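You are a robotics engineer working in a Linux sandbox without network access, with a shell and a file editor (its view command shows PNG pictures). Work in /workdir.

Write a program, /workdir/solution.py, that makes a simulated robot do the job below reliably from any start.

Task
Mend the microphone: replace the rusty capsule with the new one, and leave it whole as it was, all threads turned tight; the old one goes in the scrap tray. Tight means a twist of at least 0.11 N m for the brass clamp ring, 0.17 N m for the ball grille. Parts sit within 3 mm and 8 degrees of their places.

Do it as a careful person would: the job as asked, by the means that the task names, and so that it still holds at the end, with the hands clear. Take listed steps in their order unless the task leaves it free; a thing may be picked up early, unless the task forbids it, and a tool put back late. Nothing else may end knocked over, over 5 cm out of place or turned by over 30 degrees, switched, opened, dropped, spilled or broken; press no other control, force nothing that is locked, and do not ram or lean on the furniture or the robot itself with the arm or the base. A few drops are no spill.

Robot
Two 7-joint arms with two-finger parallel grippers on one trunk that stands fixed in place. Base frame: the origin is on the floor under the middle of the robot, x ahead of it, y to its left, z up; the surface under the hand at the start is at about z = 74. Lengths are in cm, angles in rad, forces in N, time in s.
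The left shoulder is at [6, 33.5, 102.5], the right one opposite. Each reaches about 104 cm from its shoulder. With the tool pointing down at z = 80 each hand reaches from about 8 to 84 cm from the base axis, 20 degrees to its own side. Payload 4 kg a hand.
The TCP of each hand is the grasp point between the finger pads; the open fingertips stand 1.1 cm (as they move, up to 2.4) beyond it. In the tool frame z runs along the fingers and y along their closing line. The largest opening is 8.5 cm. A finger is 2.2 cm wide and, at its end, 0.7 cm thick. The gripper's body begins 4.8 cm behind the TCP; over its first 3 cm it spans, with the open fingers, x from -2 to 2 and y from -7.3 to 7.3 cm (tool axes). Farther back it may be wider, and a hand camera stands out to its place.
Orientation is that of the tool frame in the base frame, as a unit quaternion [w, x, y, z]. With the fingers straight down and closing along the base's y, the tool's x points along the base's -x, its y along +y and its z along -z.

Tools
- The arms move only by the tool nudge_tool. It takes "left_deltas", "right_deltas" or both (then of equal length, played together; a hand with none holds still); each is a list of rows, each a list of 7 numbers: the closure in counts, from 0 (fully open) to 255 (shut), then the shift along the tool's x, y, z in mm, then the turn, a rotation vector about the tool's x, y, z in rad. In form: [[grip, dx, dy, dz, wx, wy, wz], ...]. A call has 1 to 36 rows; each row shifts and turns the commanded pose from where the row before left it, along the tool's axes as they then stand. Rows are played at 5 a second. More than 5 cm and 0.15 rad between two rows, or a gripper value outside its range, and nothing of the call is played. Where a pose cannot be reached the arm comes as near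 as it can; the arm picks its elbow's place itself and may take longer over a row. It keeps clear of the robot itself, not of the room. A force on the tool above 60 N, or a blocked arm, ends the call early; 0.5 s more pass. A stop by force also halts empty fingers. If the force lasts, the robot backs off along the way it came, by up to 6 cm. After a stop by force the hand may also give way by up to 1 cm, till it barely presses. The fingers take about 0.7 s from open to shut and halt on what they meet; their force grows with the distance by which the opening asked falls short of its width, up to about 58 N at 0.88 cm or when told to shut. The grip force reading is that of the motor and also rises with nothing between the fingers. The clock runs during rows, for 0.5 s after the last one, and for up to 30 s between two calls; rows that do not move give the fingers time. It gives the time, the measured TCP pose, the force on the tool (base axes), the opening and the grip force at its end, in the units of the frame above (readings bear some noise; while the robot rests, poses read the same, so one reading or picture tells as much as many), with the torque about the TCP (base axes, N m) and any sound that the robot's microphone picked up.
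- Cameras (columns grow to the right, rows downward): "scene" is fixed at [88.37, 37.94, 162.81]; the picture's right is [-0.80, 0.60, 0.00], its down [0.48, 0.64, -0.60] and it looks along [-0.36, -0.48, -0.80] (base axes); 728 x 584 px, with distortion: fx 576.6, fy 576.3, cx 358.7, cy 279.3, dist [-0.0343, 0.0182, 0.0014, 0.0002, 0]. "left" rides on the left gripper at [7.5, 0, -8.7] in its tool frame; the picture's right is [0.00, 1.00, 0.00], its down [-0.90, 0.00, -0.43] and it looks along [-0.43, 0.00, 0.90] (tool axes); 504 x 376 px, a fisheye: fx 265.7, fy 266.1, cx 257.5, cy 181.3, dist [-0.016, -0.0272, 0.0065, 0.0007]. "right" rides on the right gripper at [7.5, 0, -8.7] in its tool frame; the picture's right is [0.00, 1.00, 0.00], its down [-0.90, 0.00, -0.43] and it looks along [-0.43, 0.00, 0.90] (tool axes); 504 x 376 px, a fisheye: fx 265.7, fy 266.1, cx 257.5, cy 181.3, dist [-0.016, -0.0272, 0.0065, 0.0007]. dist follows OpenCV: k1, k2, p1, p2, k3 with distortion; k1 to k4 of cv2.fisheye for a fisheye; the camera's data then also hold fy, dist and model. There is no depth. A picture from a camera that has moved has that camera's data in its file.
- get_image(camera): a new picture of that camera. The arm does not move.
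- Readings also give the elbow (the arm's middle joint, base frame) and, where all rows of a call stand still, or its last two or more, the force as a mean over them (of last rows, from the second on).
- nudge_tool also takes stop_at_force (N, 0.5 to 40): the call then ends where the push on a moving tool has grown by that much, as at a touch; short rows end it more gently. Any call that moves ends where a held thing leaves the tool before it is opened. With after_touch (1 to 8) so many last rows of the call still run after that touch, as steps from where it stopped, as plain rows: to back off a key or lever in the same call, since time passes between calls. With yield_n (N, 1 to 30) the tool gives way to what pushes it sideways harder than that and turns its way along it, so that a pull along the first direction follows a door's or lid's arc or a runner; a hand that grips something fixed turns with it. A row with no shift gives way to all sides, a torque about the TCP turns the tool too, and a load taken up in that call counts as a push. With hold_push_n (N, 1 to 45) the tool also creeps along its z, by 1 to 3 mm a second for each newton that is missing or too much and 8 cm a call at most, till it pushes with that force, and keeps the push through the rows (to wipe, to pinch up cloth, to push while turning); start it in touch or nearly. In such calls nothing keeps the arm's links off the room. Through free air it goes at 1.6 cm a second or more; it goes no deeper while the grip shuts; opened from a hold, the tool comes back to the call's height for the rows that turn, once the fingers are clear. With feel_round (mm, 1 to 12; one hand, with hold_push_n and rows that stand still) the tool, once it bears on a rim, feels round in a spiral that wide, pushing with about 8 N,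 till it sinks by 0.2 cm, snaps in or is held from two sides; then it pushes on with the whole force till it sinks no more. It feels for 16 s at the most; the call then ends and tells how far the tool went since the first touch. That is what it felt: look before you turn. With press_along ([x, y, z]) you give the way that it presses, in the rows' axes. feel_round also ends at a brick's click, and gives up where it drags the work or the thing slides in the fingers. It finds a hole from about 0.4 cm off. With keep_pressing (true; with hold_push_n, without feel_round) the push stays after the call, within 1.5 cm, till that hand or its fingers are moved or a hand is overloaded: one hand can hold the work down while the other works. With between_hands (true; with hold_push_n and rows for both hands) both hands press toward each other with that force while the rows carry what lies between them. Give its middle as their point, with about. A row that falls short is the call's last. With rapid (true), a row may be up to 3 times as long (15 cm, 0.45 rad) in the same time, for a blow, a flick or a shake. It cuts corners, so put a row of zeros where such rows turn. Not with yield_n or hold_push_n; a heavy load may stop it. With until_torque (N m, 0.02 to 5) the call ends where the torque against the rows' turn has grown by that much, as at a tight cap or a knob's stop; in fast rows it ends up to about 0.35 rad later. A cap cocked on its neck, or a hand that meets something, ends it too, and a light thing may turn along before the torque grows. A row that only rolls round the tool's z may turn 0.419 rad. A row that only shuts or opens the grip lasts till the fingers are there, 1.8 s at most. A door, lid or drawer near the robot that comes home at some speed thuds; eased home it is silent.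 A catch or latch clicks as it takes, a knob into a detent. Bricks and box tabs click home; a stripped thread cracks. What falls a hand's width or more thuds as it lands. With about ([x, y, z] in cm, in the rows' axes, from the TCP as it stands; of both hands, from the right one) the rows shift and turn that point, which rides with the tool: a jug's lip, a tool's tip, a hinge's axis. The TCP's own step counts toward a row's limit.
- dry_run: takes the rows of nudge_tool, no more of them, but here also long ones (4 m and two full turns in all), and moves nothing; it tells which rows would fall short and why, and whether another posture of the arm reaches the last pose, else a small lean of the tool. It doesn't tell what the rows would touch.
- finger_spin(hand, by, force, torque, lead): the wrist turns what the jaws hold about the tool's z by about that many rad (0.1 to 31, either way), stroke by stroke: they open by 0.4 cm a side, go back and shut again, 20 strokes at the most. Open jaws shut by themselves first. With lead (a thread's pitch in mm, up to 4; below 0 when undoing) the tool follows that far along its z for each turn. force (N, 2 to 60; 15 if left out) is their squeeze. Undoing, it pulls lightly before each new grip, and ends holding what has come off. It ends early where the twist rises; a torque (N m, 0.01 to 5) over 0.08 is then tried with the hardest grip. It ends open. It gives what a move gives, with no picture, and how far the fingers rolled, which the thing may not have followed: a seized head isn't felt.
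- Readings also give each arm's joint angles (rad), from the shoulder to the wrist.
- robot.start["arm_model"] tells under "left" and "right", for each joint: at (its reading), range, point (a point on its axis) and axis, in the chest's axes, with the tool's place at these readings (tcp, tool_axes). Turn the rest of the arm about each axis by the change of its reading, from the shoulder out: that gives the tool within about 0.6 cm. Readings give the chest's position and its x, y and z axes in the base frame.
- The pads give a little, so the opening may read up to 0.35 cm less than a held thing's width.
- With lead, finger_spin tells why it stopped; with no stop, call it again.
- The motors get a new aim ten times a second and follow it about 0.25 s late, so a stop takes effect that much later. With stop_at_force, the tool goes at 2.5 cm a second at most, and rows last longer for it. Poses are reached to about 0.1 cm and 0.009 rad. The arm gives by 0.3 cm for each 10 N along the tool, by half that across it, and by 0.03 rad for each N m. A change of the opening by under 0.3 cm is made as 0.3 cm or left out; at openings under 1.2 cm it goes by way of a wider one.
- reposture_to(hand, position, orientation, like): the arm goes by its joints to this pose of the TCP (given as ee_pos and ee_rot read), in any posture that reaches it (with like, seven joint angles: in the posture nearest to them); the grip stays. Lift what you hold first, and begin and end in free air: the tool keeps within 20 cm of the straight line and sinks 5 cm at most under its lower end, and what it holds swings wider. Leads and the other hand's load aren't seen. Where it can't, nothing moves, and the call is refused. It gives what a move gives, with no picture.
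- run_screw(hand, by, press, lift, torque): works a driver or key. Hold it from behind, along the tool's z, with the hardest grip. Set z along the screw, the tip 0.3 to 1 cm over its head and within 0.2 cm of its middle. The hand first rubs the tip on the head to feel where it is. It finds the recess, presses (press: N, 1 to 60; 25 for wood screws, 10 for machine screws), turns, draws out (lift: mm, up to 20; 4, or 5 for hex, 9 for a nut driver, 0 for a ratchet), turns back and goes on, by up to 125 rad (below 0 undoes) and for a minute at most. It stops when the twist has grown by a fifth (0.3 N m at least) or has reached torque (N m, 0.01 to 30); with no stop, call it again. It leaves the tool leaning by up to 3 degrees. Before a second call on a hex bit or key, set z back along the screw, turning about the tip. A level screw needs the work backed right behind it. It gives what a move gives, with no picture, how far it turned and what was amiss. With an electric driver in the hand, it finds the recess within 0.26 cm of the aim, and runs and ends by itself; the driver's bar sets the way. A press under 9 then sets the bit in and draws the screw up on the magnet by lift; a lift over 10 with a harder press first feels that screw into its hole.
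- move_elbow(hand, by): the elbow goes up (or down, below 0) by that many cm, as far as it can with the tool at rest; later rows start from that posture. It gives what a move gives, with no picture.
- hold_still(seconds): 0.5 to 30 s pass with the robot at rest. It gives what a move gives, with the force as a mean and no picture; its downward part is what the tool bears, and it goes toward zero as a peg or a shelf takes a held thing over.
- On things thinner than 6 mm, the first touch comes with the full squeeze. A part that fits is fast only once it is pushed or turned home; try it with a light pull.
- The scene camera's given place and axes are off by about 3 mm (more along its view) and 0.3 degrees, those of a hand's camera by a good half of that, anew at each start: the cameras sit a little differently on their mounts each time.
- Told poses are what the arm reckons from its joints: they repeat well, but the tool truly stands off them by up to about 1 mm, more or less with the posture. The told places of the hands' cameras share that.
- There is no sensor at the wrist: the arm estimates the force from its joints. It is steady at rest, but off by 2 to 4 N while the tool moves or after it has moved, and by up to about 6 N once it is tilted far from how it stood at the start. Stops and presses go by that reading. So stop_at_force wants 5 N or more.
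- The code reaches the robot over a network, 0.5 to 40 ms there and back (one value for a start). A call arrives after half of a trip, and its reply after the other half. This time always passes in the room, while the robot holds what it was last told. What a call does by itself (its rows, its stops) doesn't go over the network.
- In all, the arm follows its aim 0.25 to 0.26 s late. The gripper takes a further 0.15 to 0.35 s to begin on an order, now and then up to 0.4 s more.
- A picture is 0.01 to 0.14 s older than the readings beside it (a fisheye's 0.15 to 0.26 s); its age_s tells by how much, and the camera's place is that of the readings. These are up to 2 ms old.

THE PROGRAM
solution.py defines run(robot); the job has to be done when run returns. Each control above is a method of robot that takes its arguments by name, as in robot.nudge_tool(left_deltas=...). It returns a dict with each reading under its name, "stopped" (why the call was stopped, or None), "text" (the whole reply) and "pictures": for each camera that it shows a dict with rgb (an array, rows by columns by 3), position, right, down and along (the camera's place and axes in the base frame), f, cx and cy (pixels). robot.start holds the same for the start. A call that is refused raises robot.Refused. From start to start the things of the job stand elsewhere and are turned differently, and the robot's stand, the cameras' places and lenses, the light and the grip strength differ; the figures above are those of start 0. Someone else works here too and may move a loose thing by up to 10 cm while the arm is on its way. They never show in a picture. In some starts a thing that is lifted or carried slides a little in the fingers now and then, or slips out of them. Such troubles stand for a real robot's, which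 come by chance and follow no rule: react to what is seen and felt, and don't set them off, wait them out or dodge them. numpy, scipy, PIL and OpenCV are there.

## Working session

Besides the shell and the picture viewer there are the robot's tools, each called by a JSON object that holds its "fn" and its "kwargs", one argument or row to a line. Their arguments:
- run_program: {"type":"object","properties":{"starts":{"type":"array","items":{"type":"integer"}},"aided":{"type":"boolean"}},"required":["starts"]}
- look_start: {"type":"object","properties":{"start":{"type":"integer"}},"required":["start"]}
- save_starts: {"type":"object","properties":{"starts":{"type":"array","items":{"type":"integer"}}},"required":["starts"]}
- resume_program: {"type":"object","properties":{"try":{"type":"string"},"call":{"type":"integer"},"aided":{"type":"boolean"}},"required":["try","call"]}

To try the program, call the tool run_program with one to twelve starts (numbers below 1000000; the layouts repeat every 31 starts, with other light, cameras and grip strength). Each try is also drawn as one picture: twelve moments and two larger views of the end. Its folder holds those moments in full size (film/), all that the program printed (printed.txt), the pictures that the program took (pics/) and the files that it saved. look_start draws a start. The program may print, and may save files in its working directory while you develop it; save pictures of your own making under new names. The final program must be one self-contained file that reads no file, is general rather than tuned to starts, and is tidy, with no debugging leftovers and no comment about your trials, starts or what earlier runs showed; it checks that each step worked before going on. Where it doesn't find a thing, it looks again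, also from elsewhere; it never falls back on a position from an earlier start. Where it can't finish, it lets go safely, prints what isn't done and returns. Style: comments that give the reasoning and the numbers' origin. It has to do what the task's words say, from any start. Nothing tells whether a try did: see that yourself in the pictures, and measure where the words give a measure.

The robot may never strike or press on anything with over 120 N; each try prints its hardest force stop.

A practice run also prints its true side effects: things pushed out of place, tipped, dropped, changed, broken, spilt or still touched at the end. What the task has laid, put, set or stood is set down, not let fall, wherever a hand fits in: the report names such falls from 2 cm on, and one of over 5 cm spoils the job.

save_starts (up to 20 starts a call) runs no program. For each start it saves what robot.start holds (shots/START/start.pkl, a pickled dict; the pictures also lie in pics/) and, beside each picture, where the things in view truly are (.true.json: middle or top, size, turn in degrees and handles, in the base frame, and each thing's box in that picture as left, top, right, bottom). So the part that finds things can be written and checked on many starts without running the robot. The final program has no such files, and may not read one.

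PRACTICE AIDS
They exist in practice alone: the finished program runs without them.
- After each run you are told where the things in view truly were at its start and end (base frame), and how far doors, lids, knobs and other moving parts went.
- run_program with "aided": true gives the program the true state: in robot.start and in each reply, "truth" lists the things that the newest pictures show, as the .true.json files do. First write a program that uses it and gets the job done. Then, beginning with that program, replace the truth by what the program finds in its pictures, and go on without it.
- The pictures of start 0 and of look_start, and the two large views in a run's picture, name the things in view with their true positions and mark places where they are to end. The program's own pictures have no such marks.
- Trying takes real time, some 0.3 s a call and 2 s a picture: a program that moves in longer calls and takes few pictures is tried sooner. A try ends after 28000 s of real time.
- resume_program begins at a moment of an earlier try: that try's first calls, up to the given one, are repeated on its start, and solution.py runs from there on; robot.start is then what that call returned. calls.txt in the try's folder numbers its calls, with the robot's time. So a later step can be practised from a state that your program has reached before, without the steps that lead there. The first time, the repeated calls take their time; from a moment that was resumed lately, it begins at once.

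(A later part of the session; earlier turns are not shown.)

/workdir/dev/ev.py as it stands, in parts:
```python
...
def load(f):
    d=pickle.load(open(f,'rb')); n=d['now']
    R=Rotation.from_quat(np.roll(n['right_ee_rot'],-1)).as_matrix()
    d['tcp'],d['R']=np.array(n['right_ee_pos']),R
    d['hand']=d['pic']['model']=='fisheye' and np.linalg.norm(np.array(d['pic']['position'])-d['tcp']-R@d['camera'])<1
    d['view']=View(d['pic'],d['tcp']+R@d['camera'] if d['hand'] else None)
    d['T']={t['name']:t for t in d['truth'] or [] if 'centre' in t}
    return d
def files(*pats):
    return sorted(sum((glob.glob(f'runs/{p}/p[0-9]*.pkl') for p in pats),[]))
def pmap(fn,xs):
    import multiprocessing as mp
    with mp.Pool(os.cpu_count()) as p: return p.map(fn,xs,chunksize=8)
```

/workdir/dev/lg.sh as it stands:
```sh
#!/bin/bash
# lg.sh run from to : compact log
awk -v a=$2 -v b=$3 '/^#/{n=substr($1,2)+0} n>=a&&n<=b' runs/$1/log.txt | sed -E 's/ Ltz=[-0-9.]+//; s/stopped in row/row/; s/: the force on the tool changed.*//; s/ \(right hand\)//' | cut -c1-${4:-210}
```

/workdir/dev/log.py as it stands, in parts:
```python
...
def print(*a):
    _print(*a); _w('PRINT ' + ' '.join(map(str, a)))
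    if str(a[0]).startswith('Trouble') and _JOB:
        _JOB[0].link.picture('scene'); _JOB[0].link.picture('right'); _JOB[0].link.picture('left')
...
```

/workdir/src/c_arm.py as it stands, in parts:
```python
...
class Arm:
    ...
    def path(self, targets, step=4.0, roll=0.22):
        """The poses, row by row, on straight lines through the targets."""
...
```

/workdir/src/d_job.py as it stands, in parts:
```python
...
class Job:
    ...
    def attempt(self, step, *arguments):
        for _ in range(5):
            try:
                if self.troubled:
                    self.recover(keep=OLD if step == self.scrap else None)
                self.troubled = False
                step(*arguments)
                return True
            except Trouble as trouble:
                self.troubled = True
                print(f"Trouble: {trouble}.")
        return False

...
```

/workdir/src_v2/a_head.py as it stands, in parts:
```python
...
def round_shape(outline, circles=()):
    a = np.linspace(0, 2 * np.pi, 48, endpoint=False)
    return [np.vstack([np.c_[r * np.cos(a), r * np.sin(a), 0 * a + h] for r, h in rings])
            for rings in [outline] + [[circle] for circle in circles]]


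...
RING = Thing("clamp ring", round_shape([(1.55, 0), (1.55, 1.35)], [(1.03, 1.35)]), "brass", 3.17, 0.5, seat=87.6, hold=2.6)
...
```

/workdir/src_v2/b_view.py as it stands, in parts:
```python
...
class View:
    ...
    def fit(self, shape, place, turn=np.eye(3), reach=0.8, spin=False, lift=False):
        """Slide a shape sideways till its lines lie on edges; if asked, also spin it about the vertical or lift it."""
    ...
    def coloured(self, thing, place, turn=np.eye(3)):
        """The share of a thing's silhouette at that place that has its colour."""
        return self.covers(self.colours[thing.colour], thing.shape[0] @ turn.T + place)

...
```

View /workdir/v/ringflip.png

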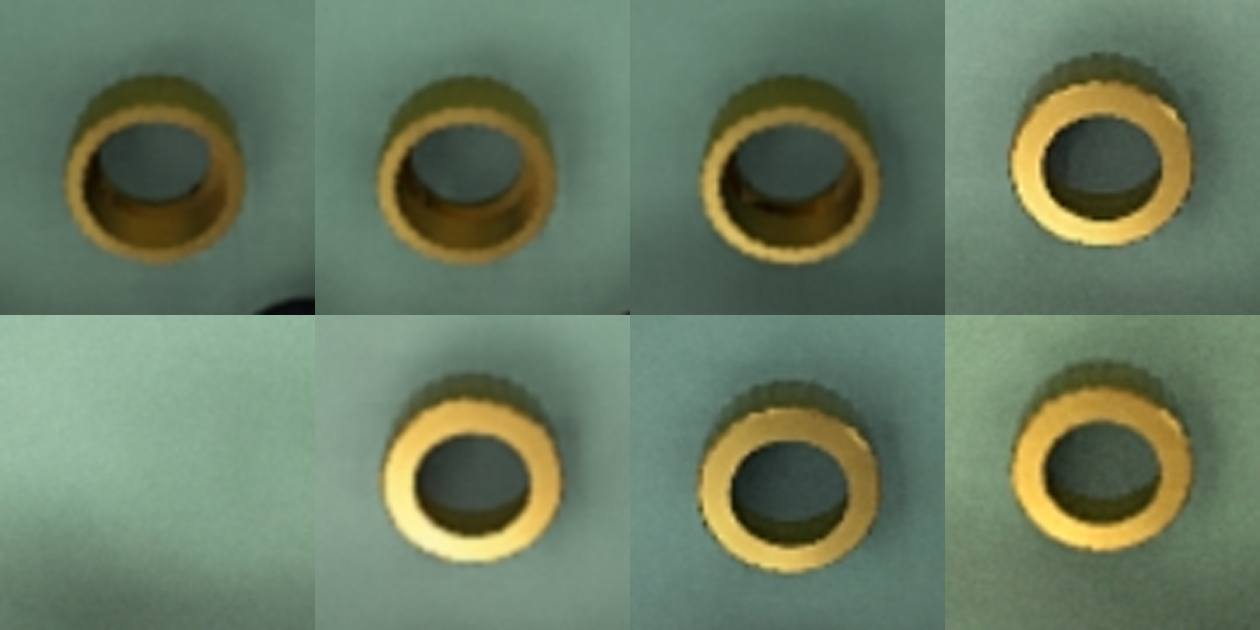

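```bash
cd /workdir; cat dev/drops.py; echo ----; cat dev/slides.py; echo ----; cat dev/ev.py; echo ----; python3 dev/drops.py 2>&1 | tail -60
```

```text
# ---- dev experiment: let capsules go during their lift, and see where they land
def _where_is(job, name):
    for cam in ('right', 'scene', 'left'):
        job.link.picture(cam)
        for t in job.link.now.get('truth', []):
            if t['name'] == name and 'centre' in t: return np.array(t['centre']), t['tilt']
    return None, None
def _drop(job, part, z0, h):
    arm = job.right; xy = arm.aim.place[:2]
    arm.play(Pose(at(xy, z0 + h - 0.7)), step=0.5)
    arm.play(Pose(at(xy, z0 + h + 2), jaws=part.width + 0.8), step=0.5)
    job.held = None
    job.travel(xy, yaw=arm.aim.yaw, jaws=OPEN)
    c, tilt = _where_is(job, part.name)
    _print(f'{part.name} let go at {h:.1f}: {None if c is None else (c - at(xy, 0)).round(1)} tilt {tilt}')
    return c, tilt
def _shots(job, c):
    if c is None: return
    for d, z in (((0, 0), 95.5), ((-4, -9), 100), ((0, 0), 82.5)):
        if z < 90 and (length(c[:2] - job.axis) < 12 or c[0] < job.axis[0] - 6): continue
        job.travel(c[:2] + d, z, jaws=OPEN); job.link.picture('right')
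def _scrap(job):
    arm = job.right; rng = np.random.default_rng(int(abs(job.link.robot.start['right_ee_pos'][0]) * 100))
    for h in rng.permutation([2, 3.5, 5]):
        job.unplug(OLD)
        c, tilt = _drop(job, OLD, OLD.seat + OLD.hold, h)
        if c is None or c[2] < 88 or tilt > 20: break
    job.release()
    c, tilt = _where_is(job, OLD.name); _print(f'after release {None if c is None else (c - at(job.axis, 0)).round(1)} tilt {tilt}')
    _shots(job, c)
    for h in list(rng.permutation([2, 3.5, 5])) + [0]:
        job.unused = True; job.places[NEW] = job.places[BLOCK]
        job.fetch(NEW); z0 = arm.aim.place[2] - 3
        if not h:
            job.travel(job.axis + (-3, -18)); spot = job.free_spot(job.look()); job.travel(spot, 85)
            a = rng.uniform(0, 6.28); arm.go(Pose(at(spot, 79.5), lean=0.45 * np.array([np.cos(a), np.sin(a), 0]))); arm.play(Pose(jaws=5)); job.held = None
            job.travel(spot); c, tilt = _where_is(job, NEW.name); _print('toppled', c, tilt); break
        arm.play(Pose(at(arm.aim.place, z0 + 1)))
        c, tilt = _drop(job, NEW, z0, h)
        if c is None or tilt > 20: break
    _shots(job, c)
    raise SystemExit
Job.scrap = _scrap
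----
"""offset of the carried part from the TCP, call by call, where the truth shows it"""
import re,sys,glob,numpy as np
K=dict(grille='G',filter='F',ring='R')
for f in sorted(sum((glob.glob(a+'/log.txt') for a in sys.argv[1:]),[])):
    print('==',f); last=None; out=[]
    for l in open(f):
        if not l.startswith('#') or ' R p=' not in l: continue
        w=l.split()[3]; top=w.split('/')[0]
        k='O' if top=='scrap' else 'N' if top=='mount:capsule' else K.get(top.split(':')[-1])
        m=re.search(rf' {k}\[([^]]*)\]y(-?\d+)t(\d+)',l); ff=float(re.search(r'ff=([\d.]+)',l)[1])
        if top!=last:
            if out: print(last,' '.join(out))
            last,out=top,[]
        if m and ff>1 and not re.search('unscrew|screw_on:[a-z]+$|screw_on:[a-z]+/grip',w):
            p=np.array(re.search(r'R p=\[([^]]*)\]',l)[1].split(','),float); d=np.array(m[1].split(','),float)-p
            out.append(f"{l.split()[0]}({np.hypot(*d[:2]):.1f},{d[2]:.1f},t{m[3]})")
    if out: print(last,' '.join(out))
----
"""scores of true and false candidates over all logged pictures"""
import sys,pickle,glob,numpy as np,os
os.environ['OMP_NUM_THREADS']='1'
exec(''.join(open(f).read() for f in sorted(glob.glob('src/[ab]_*.py'))))
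cv2.setNumThreads(1)
NAMES={GRILLE:'ball grille',FILTER:'black pop filter',RING:'brass clamp ring',OLD:'rusty capsule',NEW:'new capsule',BLOCK:'capsule block',STAND:'service stand',TRAY:'scrap tray'}
def load(f):
    d=pickle.load(open(f,'rb')); n=d['now']
    R=Rotation.from_quat(np.roll(n['right_ee_rot'],-1)).as_matrix()
    d['tcp'],d['R']=np.array(n['right_ee_pos']),R
    d['hand']=d['pic']['model']=='fisheye' and np.linalg.norm(np.array(d['pic']['position'])-d['tcp']-R@d['camera'])<1
    d['view']=View(d['pic'],d['tcp']+R@d['camera'] if d['hand'] else None)
    d['T']={t['name']:t for t in d['truth'] or [] if 'centre' in t}
    return d
def files(*pats):
    return sorted(sum((glob.glob(f'runs/{p}/p[0-9]*.pkl') for p in pats),[]))
def pmap(fn,xs):
    import multiprocessing as mp
    with mp.Pool(os.cpu_count()) as p: return p.map(fn,xs,chunksize=8)
----
Traceback (most recent call last):
  File "/workdir/dev/drops.py", line 44, in <module>
    Job.scrap = _scrap
    ^^^
NameError: name 'Job' is not defined
```

```bash
cd /workdir; for d in runs/02[5-9]* runs/03*; do t=$(grep -c Trouble $d/printed.txt); if [ $t -gt 0 ]; then echo "== $d: $(grep -E 'Trouble|Not done' $d/printed.txt | cut -c1-90 | sed 's/Trouble: //' | tr '\n' '|')"; fi; done
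```

```text
== runs/025_start101: the pop filter wasn't gripped.|the pop filter wasn't gripped.|the pop filter wasn't gripped.|the ball grille has slid in the fingers.|
== runs/025_start103: the pop filter has left the fingers.|
== runs/025_start112: the pop filter wasn't gripped.|
== runs/025_start117: the right arm fell short.|the right arm fell short.|the right arm fell short.|the right arm fell short.|the right arm fell short.|Not done: finding the microphone, taking off the ball grille, taking off the pop filter, t|
== runs/025_start118: the pop filter is still fast.|the pop filter is still fast.|the pop filter is still fast.|the pop filter is still fast.|the pop filter is still fast.|Not done: taking off the pop filter, taking off the clamp ring, putting the rusty capsule |
== runs/025_start120: the right arm fell short.|the right arm fell short.|the right arm fell short.|the right arm fell short.|the right arm fell short.|Not done: finding the microphone, taking off the ball grille, taking off the pop filter, t|
== runs/027_start120: the clamp ring has left the fingers.|the pop filter isn't where it was.|
== runs/027_start140: the pop filter isn't where it was.|
== runs/028_start141: the right arm stopped in row 2 (right hand): the held thing left the tool; the co|
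== runs/028_start145: the new capsule isn't where it was.|the clamp ring isn't where it was.|
== runs/028_start146: the new capsule isn't where it was.|the ball grille isn't where it was.|
== runs/028_start147: the ball grille isn't where it was.|
== runs/028_start148: the ball grille has left the fingers.|
== runs/028_start152: the rusty capsule isn't in the tray.|the rusty capsule wasn't found.|the rusty capsule wasn't found.|the rusty capsule wasn't found.|the rusty capsule wasn't found.|Not done: putting the rusty capsule in the tray, fitting the new capsule, fitting the clam|
== runs/028_start153: the right arm stopped in row 3 (right hand): the held thing left the tool; the co|
== runs/029_start163: the new capsule isn't where it was.|
== runs/030_start207: the clamp ring is still fast.|the clamp ring has jammed after 5.3 rad.|the clamp ring isn't where it was.|the ball grille has slid in the fingers.|the right arm fell short.|the right arm fell short.|
== runs/030_start209: the clamp ring wasn't gripped.|
== runs/031_start214: the rusty capsule doesn't come out.|the rusty capsule doesn't come out.|
== runs/031_start215: the right arm fell short.|the pop filter is still fast.|the ball grille isn't where it was.|
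== runs/031_start217: the pop filter isn't where it was.|the ball grille doesn't go down.|
== runs/031_start219: the clamp ring has left the fingers.|
== runs/031_start220: the ball grille isn't where it was.|
== runs/031_start221: the pop filter isn't where it was.|the pop filter hasn't stayed on.|
== runs/034_start214: the pop filter isn't where it was.|the ball grille has left the fingers.|
== runs/034_start220: the pop filter has left the fingers.|
== runs/034_start231: the clamp ring has left the fingers.|the rusty capsule found no floor.|the rusty capsule wasn't gripped.|the rusty capsule wasn't gripped.|the rusty capsule wasn't gripped.|the rusty capsule wasn't gripped.|the fingers met something at the clamp ring.|the fingers met something at the clamp ring.|the fingers met something at the clamp ring.|the fingers met something at the clamp ring.|the fingers met something at the clamp ring.|Not done: putting the rusty capsule in the tray, fitting the clamp ring, fitting the pop f|
== runs/034_start235: the pop filter is still fast.|the pop filter is still fast.|the pop filter is still fast.|the right arm stopped in row 2 (right hand): the held thing left the tool; the co|the pop filter has left the fingers.|
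== runs/034_start237: the pop filter isn't where it was.|
== runs/034_start241: the clamp ring has left the fingers.|
== runs/038_start233: the right arm stopped in row 5 (right hand): the held thing left the tool; the co|the right arm stopped in row 4 (right hand): the held thing left the tool; the co|the clamp ring doesn't go down.|the clamp ring doesn't go down.|the clamp ring doesn't go down.|the clamp ring doesn't go down.|Not done: fitting the clamp ring, fitting the pop filter, fitting the ball grille, leaving|
== runs/038_start234: the pop filter isn't where it was.|
== runs/038_start240: the clamp ring isn't where it was.|
== runs/038_start243: the right arm stopped in row 1 (right hand): the held thing left the tool; the co|
== runs/038_start245: the clamp ring isn't where it was.|
```

```bash
cd /workdir; for d in runs/032* runs/033* runs/035* runs/036* runs/037*; do echo "== $d"; cat $d/printed.txt | cut -c1-200 | head -14; done; python3 dev/slides.py 'runs/038_start233' 'runs/034_start214' 'runs/028_start148' 'runs/031_start217' | cut -c1-330
```

```text
== runs/032_start201
axis [ 59. -14.] left [-7.4  3.2 21.7]
hard ff=50 -4(0.19) -12(0.19) -16(0.21) -21(0.21) -29(0.22) -29(0.24) -29(0.26) df [  6.   1. -29.] dj [-0.001  0.011  0.    -0.024  0.003  0.039 -0.005] j [ 0.47  0.72  0.24  1.29 -0.17  1.16 -0.22]
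one row ff=50 -28(0.22) df [  5.   0. -28.] dj [-0.003  0.004 -0.002 -0.01   0.002  0.025 -0.001] j [ 0.48  0.72  0.26  1.29 -0.18  1.15 -0.21]
hold_push [  7.   1. -28.] [-0.25 -0.2   0.26] None []
elbow [ 28.8   -7.   126.48]
elbow -8 ff=50 -6(0.02) -11(0.02) -19(0.03) -22(0.03) -28(0.25) -31(0.67) -31(2.03) df [  1.  -2. -31.] dj [-0.004 -0.022  0.005 -0.042  0.033  0.044 -0.03 ] j [ 0.87  0.95  1.16  1.31 -0.86  1.42  0.
real 293 s, cpu 2 s
== runs/032_start205
axis [69. -9.] left [-12.    4.6  18.8]
hard ff=47 -4(0.06) -10(0.06) -13(0.05) -13(0.06) -14(0.06) -14(0.07) -14(0.07) df [  8.   3. -14.] dj [-0.007  0.025 -0.003 -0.055 -0.002  0.049 -0.002] j [ 0.4   1.03  0.15  0.65 -0.13  1.47 -0.31]
one row ff=47 -14(-0.04) df [  5.   2. -14.] dj [-0.005  0.014 -0.002 -0.033 -0.004  0.035 -0.002] j [ 0.4   1.03  0.14  0.64 -0.13  1.48 -0.31]
hold_push [ 2.  1. -0.] [-0.16  0.03 -0.02] stopped in row 8 (right hand): the arm was blocked; the commanded pose is now the measured one ['stops so far: 1', 'stopped in row 8 (right hand): the arm w
elbow [ 39.5  -19.41 124.1 ]
elbow -8 ff=47 -4(0.07) -7(0.24) -10(0.43) -11(0.59) -14(0.84) -15(0.88) -15(0.91) df [  5.   1. -15.] dj [-0.005  0.    -0.002 -0.028 -0.002  0.035 -0.001] j [ 0.4   1.03  0.15  0.64 -0.14  1.48 -0.3
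real 298 s, cpu 2 s
== runs/032_start207
axis [64.  6.] left [-3.1  0.4 24.3]
hard ff=51 -2(0.09) -9(0.09) -11(0.09) -12(0.09) -12(0.09) -12(0.10) -11(0.10) df [  4.   2. -11.] dj [-0.014  0.059 -0.003 -0.134 -0.007  0.094 -0.01 ] j [ 0.61  1.17  0.18  0.32 -0.16  1.66 -0.56]
one row ff=51 -13(0.11) df [  3.   1. -13.] dj [-0.009  0.035 -0.004 -0.077 -0.003  0.058 -0.006] j [ 0.62  1.16  0.17  0.36 -0.16  1.63 -0.55]
hold_push [-1.  2. -4.] [-0.31 -0.41  0.39] stopped in row 8 (right hand): the arm was blocked; the commanded pose is now the measured one ['stops so far: 1', 'stopped in row 8 (right hand): the arm w
elbow [ 36.    -5.1  111.98]
elbow -8 ff=50 -3(0.06) -6(0.15) -8(0.25) -10(0.39) -11(0.51) -12(0.54) -12(0.54) df [  3.   1. -12.] dj [-0.042 -0.016 -0.026 -0.099  0.002  0.01  -0.058] j [ 0.78  1.32  1.79  0.39 -1.68  1.88 -0.38
real 313 s, cpu 2 s
== runs/032_start214
axis [64. -4.] left [-9.6  7.6 20. ]
hard ff=36 -4(-0.04) -11(-0.04) -14(-0.04) -14(-0.04) -15(-0.03) -15(-0.02) -16(-0.02) df [  9.   4. -16.] dj [-0.005  0.019 -0.001 -0.042 -0.003  0.044  0.   ] j [ 0.49  0.94  0.09  0.83 -0.07  1.38 
one row ff=36 -17(0.06) df [  4.   2. -17.] dj [-0.004  0.011 -0.001 -0.023 -0.002  0.026  0.002] j [ 0.49  0.94  0.09  0.84 -0.07  1.37 -0.44]
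hold_push [  7.   5. -18.] [-0.14 -0.1   0.03] None []
elbow [ 32.61  -5.09 119.42]
elbow -8 ff=36 -3(0.05) -5(0.06) -9(0.06) -12(0.06) -19(0.07) -20(0.08) -19(0.11) df [  4.   3. -19.] dj [-0.011  0.014  0.019 -0.035 -0.016  0.038 -0.014] j [ 0.84  1.14  1.27  0.87 -1.05  1.63 -0.02
real 316 s, cpu 2 s
== runs/033_start207
clock 490.4; stopped None; right_ee_pos [64.32, 4.98, 96.66]; right_ee_rot [0.025, 0.005, 1.0, 0.002]; right_contact_force [-0.2, -12.0, 4.8]; right_opening 5.09; right_finger_force 29.8; right_joint 
clock None; stopped None; right_ee_pos None; right_ee_rot None; right_contact_force None; right_opening None; right_finger_force None; right_joint angles None; left_ee_pos None; left_contact_force Non
[('black pop filter', [64.1, 6.8, 90.5], 5), ('new capsule', [64.2, 6.6, 89.4], 4), ('brass clamp ring', [64.1, 6.5, 88.4], 2), ('ball grille', [64.4, 5.0, 95.3], 28), ('rusty capsule', [62.4, 28.6, 7
[('black pop filter', [64.1, 6.8, 90.5], 5), ('brass clamp ring', [64.1, 6.5, 88.4], 2), ('ball grille', [64.4, 5.0, 95.3], 28), ('rusty capsule', [62.4, 28.6, 75.5], 95), ('microphone handle', [64.1,
clock 493.0; stopped None; right_ee_pos [63.96, 5.98, 96.49]; right_ee_rot [0.024, -0.001, 1.0, 0.014]; right_contact_force [-0.5, -1.1, 4.4]; right_opening 5.09; right_finger_force 28.0; right_joint 
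== runs/035_start235
0 d=(0.00,0.00) ff=0.6 lat=[15.4 -1.8] 1N/0.07/L82.52 2N/0.10/L82.53 6N/0.11/L82.54 3N/0.19/L82.26 6N/0.26/L82.28 5N/0.46/L82.28 twist 6N/0.68 tz0.05 None
1 d=(0.00,0.00) ff=13.2 lat=[0.  0.6] 1N/0.01/L82.09 2N/0.10/L82.10 2N/0.17/L82.10 2N/0.36/L82.11 None
2 d=(0.00,0.00) ff=25.9 lat=[-0.1  0. ] 1N/0.00/L82.09 2N/0.13/L82.11 2N/0.27/L82.12 2N/0.44/L82.13 None
3 d=(0.00,0.00) ff=13.2 lat=[-1.4  1.2] 1N/0.00/L82.07 3N/0.08/L82.08 3N/0.17/L82.08 3N/0.29/L82.08 2N/0.61/L82.09 None
4 d=(0.00,0.14) ff=13.8 lat=[0.3 1.2] 1N/0.02/L82.04 1N/0.12/L82.08 1N/0.34/L82.14 2N/0.57/L82.15 None
5 d=(-0.11,0.13) ff=13.5 lat=[0.3 0.6] 2N/0.01/L82.06 3N/0.05/L82.09 4N/0.15/L82.09 4N/0.38/L82.10 6N/0.61/L82.10 6N/0.93/L82.10 twist 4N/1.09 tz0.00 None
6 d=(-0.06,-0.02) ff=26.6 lat=[-1.5  1. ] 1N/0.00/L82.08 2N/0.05/L82.08 3N/0.18/L82.09 2N/0.38/L82.09 None
7 d=(0.10,-0.03) ff=13.5 lat=[-0.4  1.3] 1N/0.00/L82.07 2N/0.09/L82.08 2N/0.24/L82.08 2N/0.31/L82.08 3N/0.70/L82.09 None
8 d=(0.01,-0.14) ff=13.7 lat=[0.2 2.7] 1N/0.00/L82.09 2N/0.02/L82.09 2N/0.18/L82.09 2N/0.36/L82.10 None
9 d=(0.08,0.01) ff=13.6 lat=[0.7 1.6] 1N/0.00/L82.06 3N/0.03/L82.07 4N/0.09/L82.08 3N/0.27/L82.10 6N/0.57/L82.12 6N/0.88/L82.13 twist 3N/1.04 tz0.02 None
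10 d=(-0.05,0.09) ff=25.5 lat=[-1.1  0. ] 0N/0.04/L82.08 2N/0.16/L82.12 3N/0.28/L82.13 3N/0.41/L82.13 None
11 d=(-0.06,-0.01) ff=13.2 lat=[0.8 2.6] 1N/0.01/L82.08 3N/0.08/L82.09 3N/0.13/L82.10 3N/0.32/L82.12 2N/0.68/L82.13 None
12 d=(-0.11,-0.03) ff=13.3 lat=[1.  1.4] 1N/0.00/L82.06 2N/0.11/L82.08 2N/0.20/L82.10 2N/0.35/L82.10 2N/0.65/L82.11 None
13 d=(-0.09,-0.07) ff=12.9 lat=[-0.4  0.1] 1N/0.00/L82.07 3N/0.08/L82.07 3N/0.14/L82.07 3N/0.31/L82.07 2N/0.66/L82.08 None
== runs/036_start235
first ff=10.4 lat=[ 0.5 -2.4] 2N/0.01/L83.25 4N/0.01/L83.25 11N/0.01/L83.25 1N/0.51/L83.24
again 0 continuous False [59.03  6.03 93.98] 83.2 
again 1 continuous False [59.06  6.01 94.1 ] 83.19 
again 2 continuous False [59.06  6.07 94.1 ] 83.19 
again 3 continuous True [59.07  5.97 92.38] 83.31 
   then ff=11.3 lat=[-0.4 -1.1] 2N/0.00/L83.18 6N/0.01/L83.18 -4N/0.37/L83.16
after a push of 3 N  ff=10.9 lat=[ 0.2 -3.6] 1N/0.04/L83.16 1N/0.31/L83.16 0N/0.37/L83.16
after a push of 6 N  ff=13.6 lat=[ 1.  -2.6] -0N/0.06/L83.15 0N/0.27/L83.15 -0N/0.36/L83.15
after a push of 6 N  ff=13.3 lat=[-2.2 -2.6] 1N/0.02/L83.15 1N/0.28/L83.15 2N/0.44/L83.15
after a push of 9 N  ff=3.5 lat=[-0.4 -3.6] 1N/0.01/L83.15 2N/0.03/L83.15 5N/0.14/L83.15 5N/0.34/L83.15 4N/0.56/L83.15
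real 563 s, cpu 0 s
== runs/037_start235
first ff=21.5 lat=[-0.8 -0.8] 2N/0.00 7N/0.00 11N/0.00 2N/1.08
down to 92.11 then 0: 92.11 0 N  | ff=26.6 lat=[-0.1 -2.8] 1N/0.12 1N/0.23 1N/0.38
down to 92.04 then 0: 92.04 0 N  | ff=21.8 lat=[-0.1 -2.2] 2N/0.00 2N/0.31 2N/0.42
down to 92.09 then 0.5: 92.08 5 N heard: popheard: snap | ff=27.2 lat=[-0.1 -4.5] 3N/-0.01 4N/-0.01 4N/0.38 3N/0.52
down to 92.09 then 0: 92.09 0 N  | ff=21.6 lat=[ 0.  -3.5] 0N/0.00 4N/0.00 7N/0.00 2N/0.52
down to 92.21 then 0.5: 92.21 6 N  | ff=26.9 lat=[-2.1 -3.6] 4N/0.00 1N/0.21 2N/0.34 3N/0.61
down to 92.18 then 0.8: 92.18 11 N  | ff=21.8 lat=[ 0.9 -1.5] 2N/0.00 6N/0.02 0N/0.51
down to 92.11 then 0: 92.11 0 N  | ff=27.0 lat=[-1.  -2.1] 1N/0.11 2N/0.23 1N/0.41
down to 92.11 then 0.8: 92.11 9 N  | ff=21.4 lat=[-0.7 -1. ] 1N/0.01 2N/0.32 1N/0.46
down to 92.10 then 0.3: 92.10 4 N  | ff=21.3 lat=[-2. -2.] -0N/0.00 4N/0.00 7N/0.00 12N/0.01 -2N/0.96
real 1314 s, cpu 1 s
== runs/028_start148/log.txt
remove:grille #47(0.1,-0.2,t0) #48(0.2,-0.1,t0) #50(0.1,-0.1,t0) #51(0.1,-0.1,t0) #53(0.1,-0.1,t0)
remove:filter #62(0.3,-1.7,t0) #63(0.2,-1.8,t0) #65(0.3,-1.7,t0)
remove:ring #82(0.1,-1.8,t0) #83(0.1,-1.8,t0) #85(0.1,-1.8,t0)
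scrap #99(0.6,-2.0,t6) #101(0.6,-2.0,t8) #103(0.6,-2.0,t8)
mount:capsule #123(0.0,-2.1,t1) #127(0.1,-2.1,t0) #128(0.0,-2.0,t0) #130(0.1,-2.0,t0) #131(0.0,-2.1,t0) #134(0.1,-2.1,t0) #138(0.1,-2.1,t0)
mount:ring #145(0.1,-1.9,t0) #147(0.1,-1.9,t0) #149(0.0,-1.8,t0) #150(0.1,-1.8,t0) #152(0.0,-1.8,t1) #153(0.0,-1.9,t0)
mount:filter #181(0.0,-1.7,t0) #185(0.1,-1.8,t0) #186(0.1,-1.8,t0) #188(0.1,-1.8,t0) #189(0.0,-1.4,t8) #190(0.0,-1.4,t9) #192(0.0,-1.4,t6)
mount:grille #201(0.2,-0.2,t0) #203(0.1,-0.2,t0) #205(0.0,-0.3,t0) #206(0.0,-0.2,t0) #208(0.1,-0.2,t0) #209(0.0,-0.2,t1)
== runs/031_start217/log.txt
remove:grille #30(0.1,-0.3,t0) #31(0.1,-0.3,t0) #33(0.0,-0.3,t0) #34(0.1,-0.3,t0) #35(0.0,-0.3,t0)
remove:filter #40(0.0,-1.7,t0) #41(0.0,-1.7,t0) #42(0.0,-1.8,t0) #44(0.0,-1.7,t0) #45(0.1,-1.7,t0) #46(0.1,-1.7,t0)
remove:ring #60(0.0,-1.7,t0) #61(0.1,-1.7,t0) #63(0.1,-1.7,t0) #64(0.0,-1.8,t0) #65(0.1,-1.8,t0)
scrap #69(0.1,-2.1,t0) #70(0.1,-2.1,t0) #71(0.1,-2.1,t0) #72(0.1,-2.0,t1) #74(0.1,-2.1,t1) #78(0.2,-2.1,t6) #80(0.1,-2.1,t5) #82(0.2,-2.1,t6) #83(0.2,-2.1,t6)
mount:capsule #105(0.1,-2.1,t0) #106(0.0,-2.1,t0) #107(0.1,-2.1,t0) #109(0.1,-2.1,t0) #110(0.1,-2.1,t0) #111(0.0,-2.1,t0) #112(0.1,-2.1,t0) #113(0.1,-2.1,t1) #116(0.1,-2.1,t1) #117(0.0,-2.1,t0) #118(0.0,-2.1,t1) #119(0.0,-2.0,t0)
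mount:ring #126(0.1,-1.9,t0) #128(0.0,-1.8,t0) #129(0.0,-1.8,t0) #130(0.1,-1.9,t0) #132(0.0,-1.9,t0) #133(0.0,-1.9,t0)
mount:filter #176(0.1,-1.7,t0) #177(0.1,-1.8,t0) #178(0.0,-1.8,t1) #180(0.0,-1.8,t0) #181(0.0,-1.5,t0) #182(0.0,-1.5,t0)
mount:grille #191(0.2,-0.5,t0) #193(0.1,-0.5,t0) #194(0.1,-0.5,t0) #195(0.1,-0.9,t2) #197(0.0,-0.8,t2) #198(0.1,-0.9,t0) #199(0.1,-0.7,t1)
recover:grille #203(0.1,-1.0,t31) #205(0.2,-1.0,t31) #206(0.2,-1.1,t31) #207(0.2,-1.0,t31)
mount:grille #214(0.2,-0.4,t1) #216(0.0,-0.4,t0) #217(0.1,-0.5,t0) #218(0.0,-0.4,t0) #220(0.0,-0.4,t0) #221(0.0,-0.4,t0)
== runs/034_start214/log.txt
remove:grille #27(0.1,-0.4,t0) #28(0.1,-0.3,t0) #30(0.1,-0.3,t0) #31(0.0,-0.3,t0) #32(0.0,-0.4,t0)
remove:filter #38(0.1,-1.7,t0) #39(0.1,-1.3,t0) #41(0.1,-1.3,t0) #42(0.1,-1.0,t0) #43(0.1,-1.0,t0)
remove:ring #57(0.0,-1.8,t1) #58(0.1,-1.8,t0) #60(0.1,-1.7,t0) #61(0.2,-1.8,t0) #62(0.2,-1.8,t0)
scrap #71(0.4,-2.3,t0) #72(0.4,-2.4,t2) #74(0.4,-2.3,t2) #75(0.9,-2.2,t33) #79(0.6,-2.3,t24) #81(0.6,-2.3,t27) #83(0.6,-2.2,t25) #84(0.6,-2.3,t25)
mount:capsule #104(0.1,-2.1,t0) #106(0.1,-2.0,t1) #107(0.1,-2.0,t1) #108(0.1,-2.0,t0) #110(0.1,-2.0,t0) #111(0.1,-2.0,t0) #115(0.1,-2.0,t0) #118(0.1,-2.0,t0)
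mount:ring #125(0.1,-2.0,t0) #128(0.1,-2.0,t0) #129(0.0,-1.7,t0) #131(0.1,-1.6,t0) #132(0.0,-1.7,t0)
mount:filter #178(0.1,-1.8,t0) #180(0.1,-1.8,t0) #181(0.1,-1.8,t0) #182(0.1,-1.8,t0) #183(0.0,-1.8,t0) #184(0.1,-1.5,t0)
mount:grille #193(0.1,-0.3,t0) #195(0.0,-0.3,t0)
mount:grille #210(0.1,-0.3,t0) #211(0.1,-0.4,t0) #212(0.0,-0.4,t1) #214(0.1,-0.4,t0) #215(0.1,-0.4,t0)
== runs/038_start233/log.txt
remove:grille #30(0.0,-0.3,t0) #31(0.0,-0.3,t1) #33(0.1,-0.3,t0) #34(0.1,-0.3,t1) #35(0.1,-0.2,t0)
remove:filter #40(0.0,-1.8,t0) #41(0.1,-1.8,t0) #42(0.1,-1.8,t0) #44(0.1,-1.8,t0) #45(0.1,-1.8,t0) #46(0.1,-1.8,t0)
remove:ring #60(0.1,-1.8,t0)
scrap #71(0.0,-2.1,t0) #73(0.1,-2.1,t0) #74(0.1,-2.1,t1) #76(0.0,-2.1,t1) #80(0.0,-2.1,t1) #82(0.1,-2.2,t1) #84(0.1,-2.1,t1) #85(0.1,-2.1,t1)
mount:capsule #105(0.1,-2.1,t0) #106(0.1,-2.1,t0) #107(0.0,-2.0,t0) #109(0.1,-2.1,t0) #110(0.1,-2.1,t0) #112(0.1,-2.1,t0) #113(0.1,-2.1,t0) #115(0.1,-2.1,t0) #116(0.1,-2.0,t1) #117(0.1,-1.9,t0)
mount:ring #124(0.1,-1.9,t180) #125(0.1,-1.9,t180)
mount:ring #139(0.0,-1.9,t180) #142(0.1,-1.9,t180) #143(0.1,-2.0,t180) #145(0.1,-1.9,t180) #146(0.1,-1.9,t180) #147(0.1,-1.9,t179)
recover:ring #153(0.1,-1.9,t180) #155(0.1,-1.8,t180) #156(0.1,-1.9,t180) #157(0.1,-1.9,t180)
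mount:ring #166(0.1,-1.9,t180) #167(0.0,-1.9,t180) #168(0.1,-1.9,t180) #170(0.0,-1.9,t180) #171(0.0,-1.9,t179) #172(0.1,-1.9,t180) #173(0.0,-1.9,t180)
recover:ring #177(0.1,-1.9,t180) #178(0.1,-1.9,t179) #180(0.0,-1.9,t179) #181(0.0,-1.9,t179) #182(0.1,-1.9,t180)
mount:ring #191(0.1,-1.9,t180) #192(0.1,-2.0,t180) #193(0.1,-1.9,t180) #195(0.0,-1.9,t180) #196(0.0,-1.9,t180) #197(0.1,-1.9,t179) #198(0.0,-1.8,t180)
recover:ring #203(0.1,-1.8,t180) #205(0.1,-1.8,t180) #206(0.1,-2.2,t180) #207(0.0,-2.2,t180)
mount:ring #214(0.1,-1.9,t180) #216(0.1,-1.9,t180) #217(0.1,-1.9,t180) #218(0.1,-1.8,t180) #220(0.1,-1.9,t180) #221(0.1,-1.8,t180) #222(0.0,-1.9,t179)
recover:ring #228(0.0,-1.8,t180) #230(0.1,-1.8,t179) #231(0.1,-1.8,t179) #232(0.0,-1.9,t180)
```

```bash
cd /workdir; for a in "027_start120 59 61" "031_start219 58 59" "034_start231 56 57" "034_start241 60 61" "028_start141 133 134" "038_start243 125 127" "028_start148 30 31" "034_start214 193 198" "028_start153 174 176" "034_start220 36 44"; do echo "== $a"; dev/lg.sh $a 250 | grep -v PIC; done
```

```text
== 027_start120 59 61
#59 t=162.1 (45) remove:ring/take_off:ring/unscrew:ring R p=[59.07,-8.98,90.77] j7=2.25 f=[-0.3,0.6,-0.1] tz=0.01 w=3.17 ff=33.7 Lz=83.38 Lfz=6.8
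#60 t=163.9 (11) remove:ring/take_off:ring R p=[59.09,-8.87,92.88] j7=2.26 f=[-0.3,0.3,0.9] tz=-0.08 w=2.4 ff=0.0 Lz=83.38 Lfz=0.6 STOP row 5: the held thing left the tool; the commanded pose is now the measured one
PRINT Trouble: the clamp ring has left the fingers.
== 031_start219 58 59
#58 t=152.2 (52) remove:ring/take_off:ring/unscrew:ring R p=[64.0,0.95,90.85] j7=2.49 f=[0.8,0.1,-1.4] tz=0.02 w=3.08 ff=23.6 Lz=83.16 Lfz=5.1 TRUTH R[63.9,1.0,89.2]y-60t0 O[64.0,1.0,89.3]y90t0 H[64.0,1.0,82.0]y90t0
#59 t=155.0 (17) remove:ring/take_off:ring R p=[63.97,1.01,95.3] j7=2.51 f=[-0.2,1.3,-0.9] tz=-0.07 w=2.56 ff=0.2 Lz=83.15 Lfz=-0.3 STOP row 10: the held thing left the tool; the commanded pose is now the measured one TRUTH R[64.1,0.9,90.3]y-62t15
PRINT Trouble: the clamp ring has left the fingers.
== 034_start231 56 57
#56 t=147.6 (43) remove:ring/take_off:ring/unscrew:ring R p=[59.03,5.96,90.83] j7=2.50 f=[0.9,0.2,-0.8] tz=-0.09 w=3.07 ff=27.9 Lz=83.17 Lfz=6.1 TRUTH R[59.0,6.0,89.1]y-51t0 O[59.0,6.0,89.3]y90t0
#57 t=149.4 (10) remove:ring/take_off:ring R p=[58.92,6.04,92.87] j7=2.51 f=[-1.2,0.5,-2.3] tz=-0.16 w=2.48 ff=0.0 Lz=83.16 Lfz=0.1 STOP row 5: the held thing left the tool; the commanded pose is now the measured one TRUTH R[59.0,6.0,88.5]y-50t0
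PRINT Trouble: the clamp ring has left the fingers.
== 034_start241 60 61
#60 t=151.8 (42) remove:ring/take_off:ring/unscrew:ring R p=[69.2,-8.9,90.84] j7=2.45 f=[1.1,-1.8,-0.7] tz=0.15 w=3.16 ff=33.5 Lz=83.24 Lfz=5.0 TRUTH R[69.1,-8.9,89.1]y-58t1 O[69.1,-8.9,89.3]y91t0
#61 t=153.6 (9) remove:ring/take_off:ring R p=[69.17,-8.93,93.13] j7=2.46 f=[0.8,-1.9,-1.2] tz=-0.05 w=2.44 ff=0.0 Lz=83.24 Lfz=0.6 STOP row 5: the held thing left the tool; the commanded pose is now the measured one TRUTH R[69.1,-9.0,88.5]y-60t0 O[6
PRINT Trouble: the clamp ring has left the fingers.
== 028_start141 133 134
#134 t=272.4 (5) mount:ring/fetch:ring R p=[53.26,-32.05,79.63] j7=1.31 f=[0.2,0.5,0.5] tz=-0.15 w=2.25 ff=0.0 Lz=83.16 Lfz=-1.5 STOP row 2: the held thing left the tool; the commanded pose is now the measured one TRUTH R[53.2,-31.9,74.7]y118t0
PRINT Trouble: the right arm row 2: the held thing left the tool; the commanded pose is now the measured one.
== 038_start243 125 127
#125 t=260.2 (4) mount:ring/fetch:ring/grip:ring R p=[59.23,-32.75,76.47] j7=1.25 f=[-0.1,0.3,-0.5] tz=-0.04 w=3.04 ff=37.0 Lz=83.27 Lfz=0.2 TRUTH R[59.2,-32.8,74.7]y120t0
#126 t=261.2 (5) mount:ring/fetch:ring R p=[59.26,-32.8,79.52] j7=1.27 f=[-0.5,1.3,-0.9] tz=-0.12 w=2.39 ff=2.1 Lz=83.27 Lfz=0.3 TRUTH R[59.3,-33.1,74.8]y119t0
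#127 t=261.7 (2) mount:ring/screw_on:ring/lower_on:ring/travel R p=[59.22,-32.77,79.8] j7=1.27 f=[-0.2,0.5,-1.0] tz=-0.18 w=2.43 ff=0.1 Lz=83.27 Lfz=0.5 STOP row 1: the held thing left the tool; the commanded pose is now the measured one TRUTH R[59.3
PRINT Trouble: the right arm row 1: the held thing left the tool; the commanded pose is now the measured one.
== 028_start148 30 31
#30 t=72.6 (31) remove:grille/take_off:grille/unscrew:grille R p=[69.04,-9.06,90.72] j7=2.45 f=[0.8,0.3,0.0] tz=-0.03 w=5.13 ff=40.2 Lz=83.25 Lfz=3.2 TRUTH G[69.2,-9.1,90.4]y-70t1 H[69.2,-9.0,82.0]y90t0
#31 t=75.7 (14) remove:grille/take_off:grille R p=[68.98,-8.99,96.28] j7=2.49 f=[0.3,-0.1,-0.5] tz=-0.13 w=4.44 ff=0.2 Lz=83.25 Lfz=-1.0 STOP row 11: the held thing left the tool; the commanded pose is now the measured one TRUTH G[69.2,-9.0,89.9]y-71
PRINT Trouble: the ball grille has left the fingers.
== 034_start214 193 198
#193 t=388.6 (10) mount:grille/fetch:grille R p=[70.47,-17.38,77.23] j7=-0.26 f=[1.0,-2.3,1.9] tz=-0.02 w=5.19 ff=21.4 Lz=83.36 Lfz=-3.8 TRUTH G[70.6,-17.4,76.9]y102t0
#194 t=391.1 (12) mount:grille/fetch:grille R p=[70.52,-17.45,77.29] j7=1.16 f=[0.5,-2.3,0.5] tz=-0.06 w=6.39 ff=0.1 Lz=83.36 Lfz=-3.8
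#195 t=392.8 (10) mount:grille/fetch:grille/grip:grille R p=[70.47,-17.4,77.24] j7=1.16 f=[1.7,-2.6,0.1] tz=-0.06 w=5.19 ff=36.7 Lz=83.36 Lfz=-3.6 TRUTH G[70.5,-17.4,76.9]y102t0
#196 t=393.7 (5) mount:grille/fetch:grille R p=[70.46,-17.35,80.21] j7=1.17 f=[2.2,-1.7,-1.5] tz=-0.07 w=5.25 ff=0.3 Lz=83.36 Lfz=-3.8 TRUTH G[70.6,-17.4,79.9]y102t0
PRINT Trouble: the ball grille has left the fingers.
== 028_start153 174 176
#175 t=345.0 (6) mount:filter/fetch:filter R p=[66.6,-26.35,80.01] j7=1.26 f=[0.5,1.0,-0.4] tz=0.02 w=2.52 ff=6.6 Lz=83.36 Lfz=0.3 TRUTH F[66.6,-26.4,78.3]y94t0
#176 t=346.0 (6) mount:filter/lower_on:filter/travel R p=[66.63,-26.31,86.4] j7=1.28 f=[-0.5,-0.5,0.0] tz=-0.06 w=2.76 ff=0.2 Lz=83.36 Lfz=0.2 STOP row 3: the held thing left the tool; the commanded pose is now the measured one TRUTH F[66.6,-26.3,75.
PRINT Trouble: the right arm row 3: the held thing left the tool; the commanded pose is now the measured one.
== 034_start220 36 44
#36 t=93.6 (8) remove:grille/park/set_down:grille R p=[53.27,-22.99,77.14] j7=-0.09 f=[-0.5,1.9,-0.1] tz=0.14 w=6.8 ff=0.1 Lz=83.27 Lfz=-1.6
#37 t=94.4 (3) remove:filter/take_off:filter/press_handle L p=[59.05,-9.06,83.27] j7=2.69 f=[-0.5,0.1,6.4] tz=-0.04 w=3.16 ff=30.1 TRUTH R[59.0,-9.0,88.3]y90t0 H[59.0,-9.0,82.0]y90t0
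#38 t=97.0 (12) remove:filter/take_off:filter/straddle:filter/travel R p=[59.07,-8.98,95.48] j7=-0.36 f=[-1.2,2.1,1.6] tz=0.11 w=5.2 ff=0.1 Lz=83.26 Lfz=6.3
#39 t=98.9 (10) remove:filter/take_off:filter/straddle:filter R p=[59.15,-9.06,92.12] j7=-0.36 f=[-0.3,0.8,0.7] tz=0.08 w=5.2 ff=0.0 Lz=83.26 Lfz=6.5
#40 t=100.7 (9) remove:filter/take_off:filter/grip:filter R p=[59.11,-9.05,92.15] j7=-0.36 f=[0.0,0.7,0.7] tz=0.08 w=3.16 ff=11.8 Lz=83.26 Lfz=6.6 TRUTH F[59.0,-9.1,90.4]y93t0
#41 t=102.6 (11) remove:filter/take_off:filter R p=[59.15,-9.09,95.42] j7=-0.37 f=[1.2,-0.7,0.1] tz=0.04 w=3.16 ff=11.7 Lz=83.26 Lfz=6.5 TRUTH F[59.1,-9.1,93.7]y93t0
#42 t=105.3 (14) remove:filter/park/travel R p=[56.15,-27.0,97.51] j7=-0.06 f=[-0.1,-0.1,-0.6] tz=0.14 w=3.16 ff=11.2 Lz=83.26 Lfz=6.2 TRUTH F[56.1,-27.0,95.8]y93t0
#44 t=106.8 (7) remove:filter/park R p=[53.28,-33.99,97.55] j7=0.09 f=[1.3,1.9,-0.4] tz=0.09 w=3.16 ff=11.2 Lz=83.26 Lfz=6.6 TRUTH F[53.2,-34.0,95.8]y93t0
```

```bash
cd /workdir; cat > dev/flip.py <<'E'
exec(open('dev/ev.py').read())
import re
def one(f):
    d=pickle.load(open(f,'rb'))
    if not d['where'].endswith('fetch:ring'): return
    d=load(f)
    if not d['hand']: return
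    L=open(os.path.dirname(f)+'/log.txt').read().split('\n'); n=int(os.path.basename(f)[1:4])
    i=next(i for i,l in enumerate(L) if l.startswith(f'#{n} PIC'))
    m=re.findall(r'fit fetch \[(.*?)\]',L[i+1])
    if not m: return
    p=np.array([float(x) for x in m[0].split()]+[74.])[:3]
    v=d['view']; a=v.fit(RING.shape,p)
    out=[v.fit(round_shape([(1.55,0),(1.55,1.35)],[(r,1.35)]),p).quality for r in (1.22,1.26,1.3)]
    return a.quality-out[1], f"{f[5:]} up {a.quality:.2f} over {np.round(out,2)} col {v.coloured(RING,a.place):.2f}"
R=sorted(filter(None,pmap(one,files(*sys.argv[1:]))))
print(len(R))
for r in R[:26]: print(f'{r[0]:.2f}',r[1])
print(np.percentile([r[0] for r in R],[25,50,75]))
E
python3 dev/flip.py '02[5-9]*' '03*'
```

```text
73
-0.32 038_start233/p162.pkl up 0.66 over [0.99 0.98 0.97] col 0.71
-0.32 038_start233/p212.pkl up 0.67 over [0.98 0.99 0.97] col 0.70
-0.31 038_start233/p137.pkl up 0.67 over [0.98 0.98 0.96] col 0.70
-0.30 038_start233/p187.pkl up 0.69 over [0.99 0.99 1.  ] col 0.70
-0.28 038_start233/p122.pkl up 0.69 over [0.96 0.96 0.94] col 0.70
-0.00 038_start240/p120.pkl up 0.00 over [0. 0. 0.] col 0.00
0.00 028_start145/p137.pkl up 0.00 over [0. 0. 0.] col 0.00
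0.00 038_start245/p127.pkl up 0.02 over [0.02 0.02 0.02] col 0.00
0.32 028_start145/p147.pkl up 0.97 over [0.64 0.65 0.65] col 0.72
0.32 025_start101/p131.pkl up 0.96 over [0.64 0.64 0.62] col 0.74
0.32 038_start220/p121.pkl up 0.97 over [0.63 0.65 0.64] col 0.73
0.33 034_start231/p205.pkl up 0.95 over [0.63 0.63 0.62] col 0.74
0.33 031_start212/p121.pkl up 0.98 over [0.65 0.65 0.66] col 0.73
0.33 025_start106/p126.pkl up 0.97 over [0.63 0.64 0.63] col 0.74
0.33 028_start146/p133.pkl up 0.96 over [0.62 0.63 0.41] col 0.74
0.33 034_start232/p127.pkl up 0.98 over [0.65 0.65 0.65] col 0.72
0.33 034_start231/p227.pkl up 0.88 over [0.55 0.55 0.55] col 0.73
0.33 031_start216/p120.pkl up 0.97 over [0.63 0.64 0.64] col 0.73
0.33 027_start117/p131.pkl up 0.96 over [0.63 0.63 0.63] col 0.73
0.33 034_start235/p155.pkl up 0.98 over [0.65 0.65 0.65] col 0.73
0.33 034_start230/p128.pkl up 0.98 over [0.65 0.65 0.65] col 0.72
0.33 028_start141/p144.pkl up 0.97 over [0.64 0.64 0.64] col 0.74
0.33 028_start148/p143.pkl up 0.96 over [0.63 0.63 0.63] col 0.73
0.33 025_start103/p131.pkl up 0.97 over [0.64 0.64 0.64] col 0.73
0.33 034_start236/p129.pkl up 0.96 over [0.63 0.63 0.63] col 0.73
0.33 038_start244/p123.pkl up 0.98 over [0.65 0.65 0.65] col 0.72
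[0.32885045 0.3334449  0.34030153]
```

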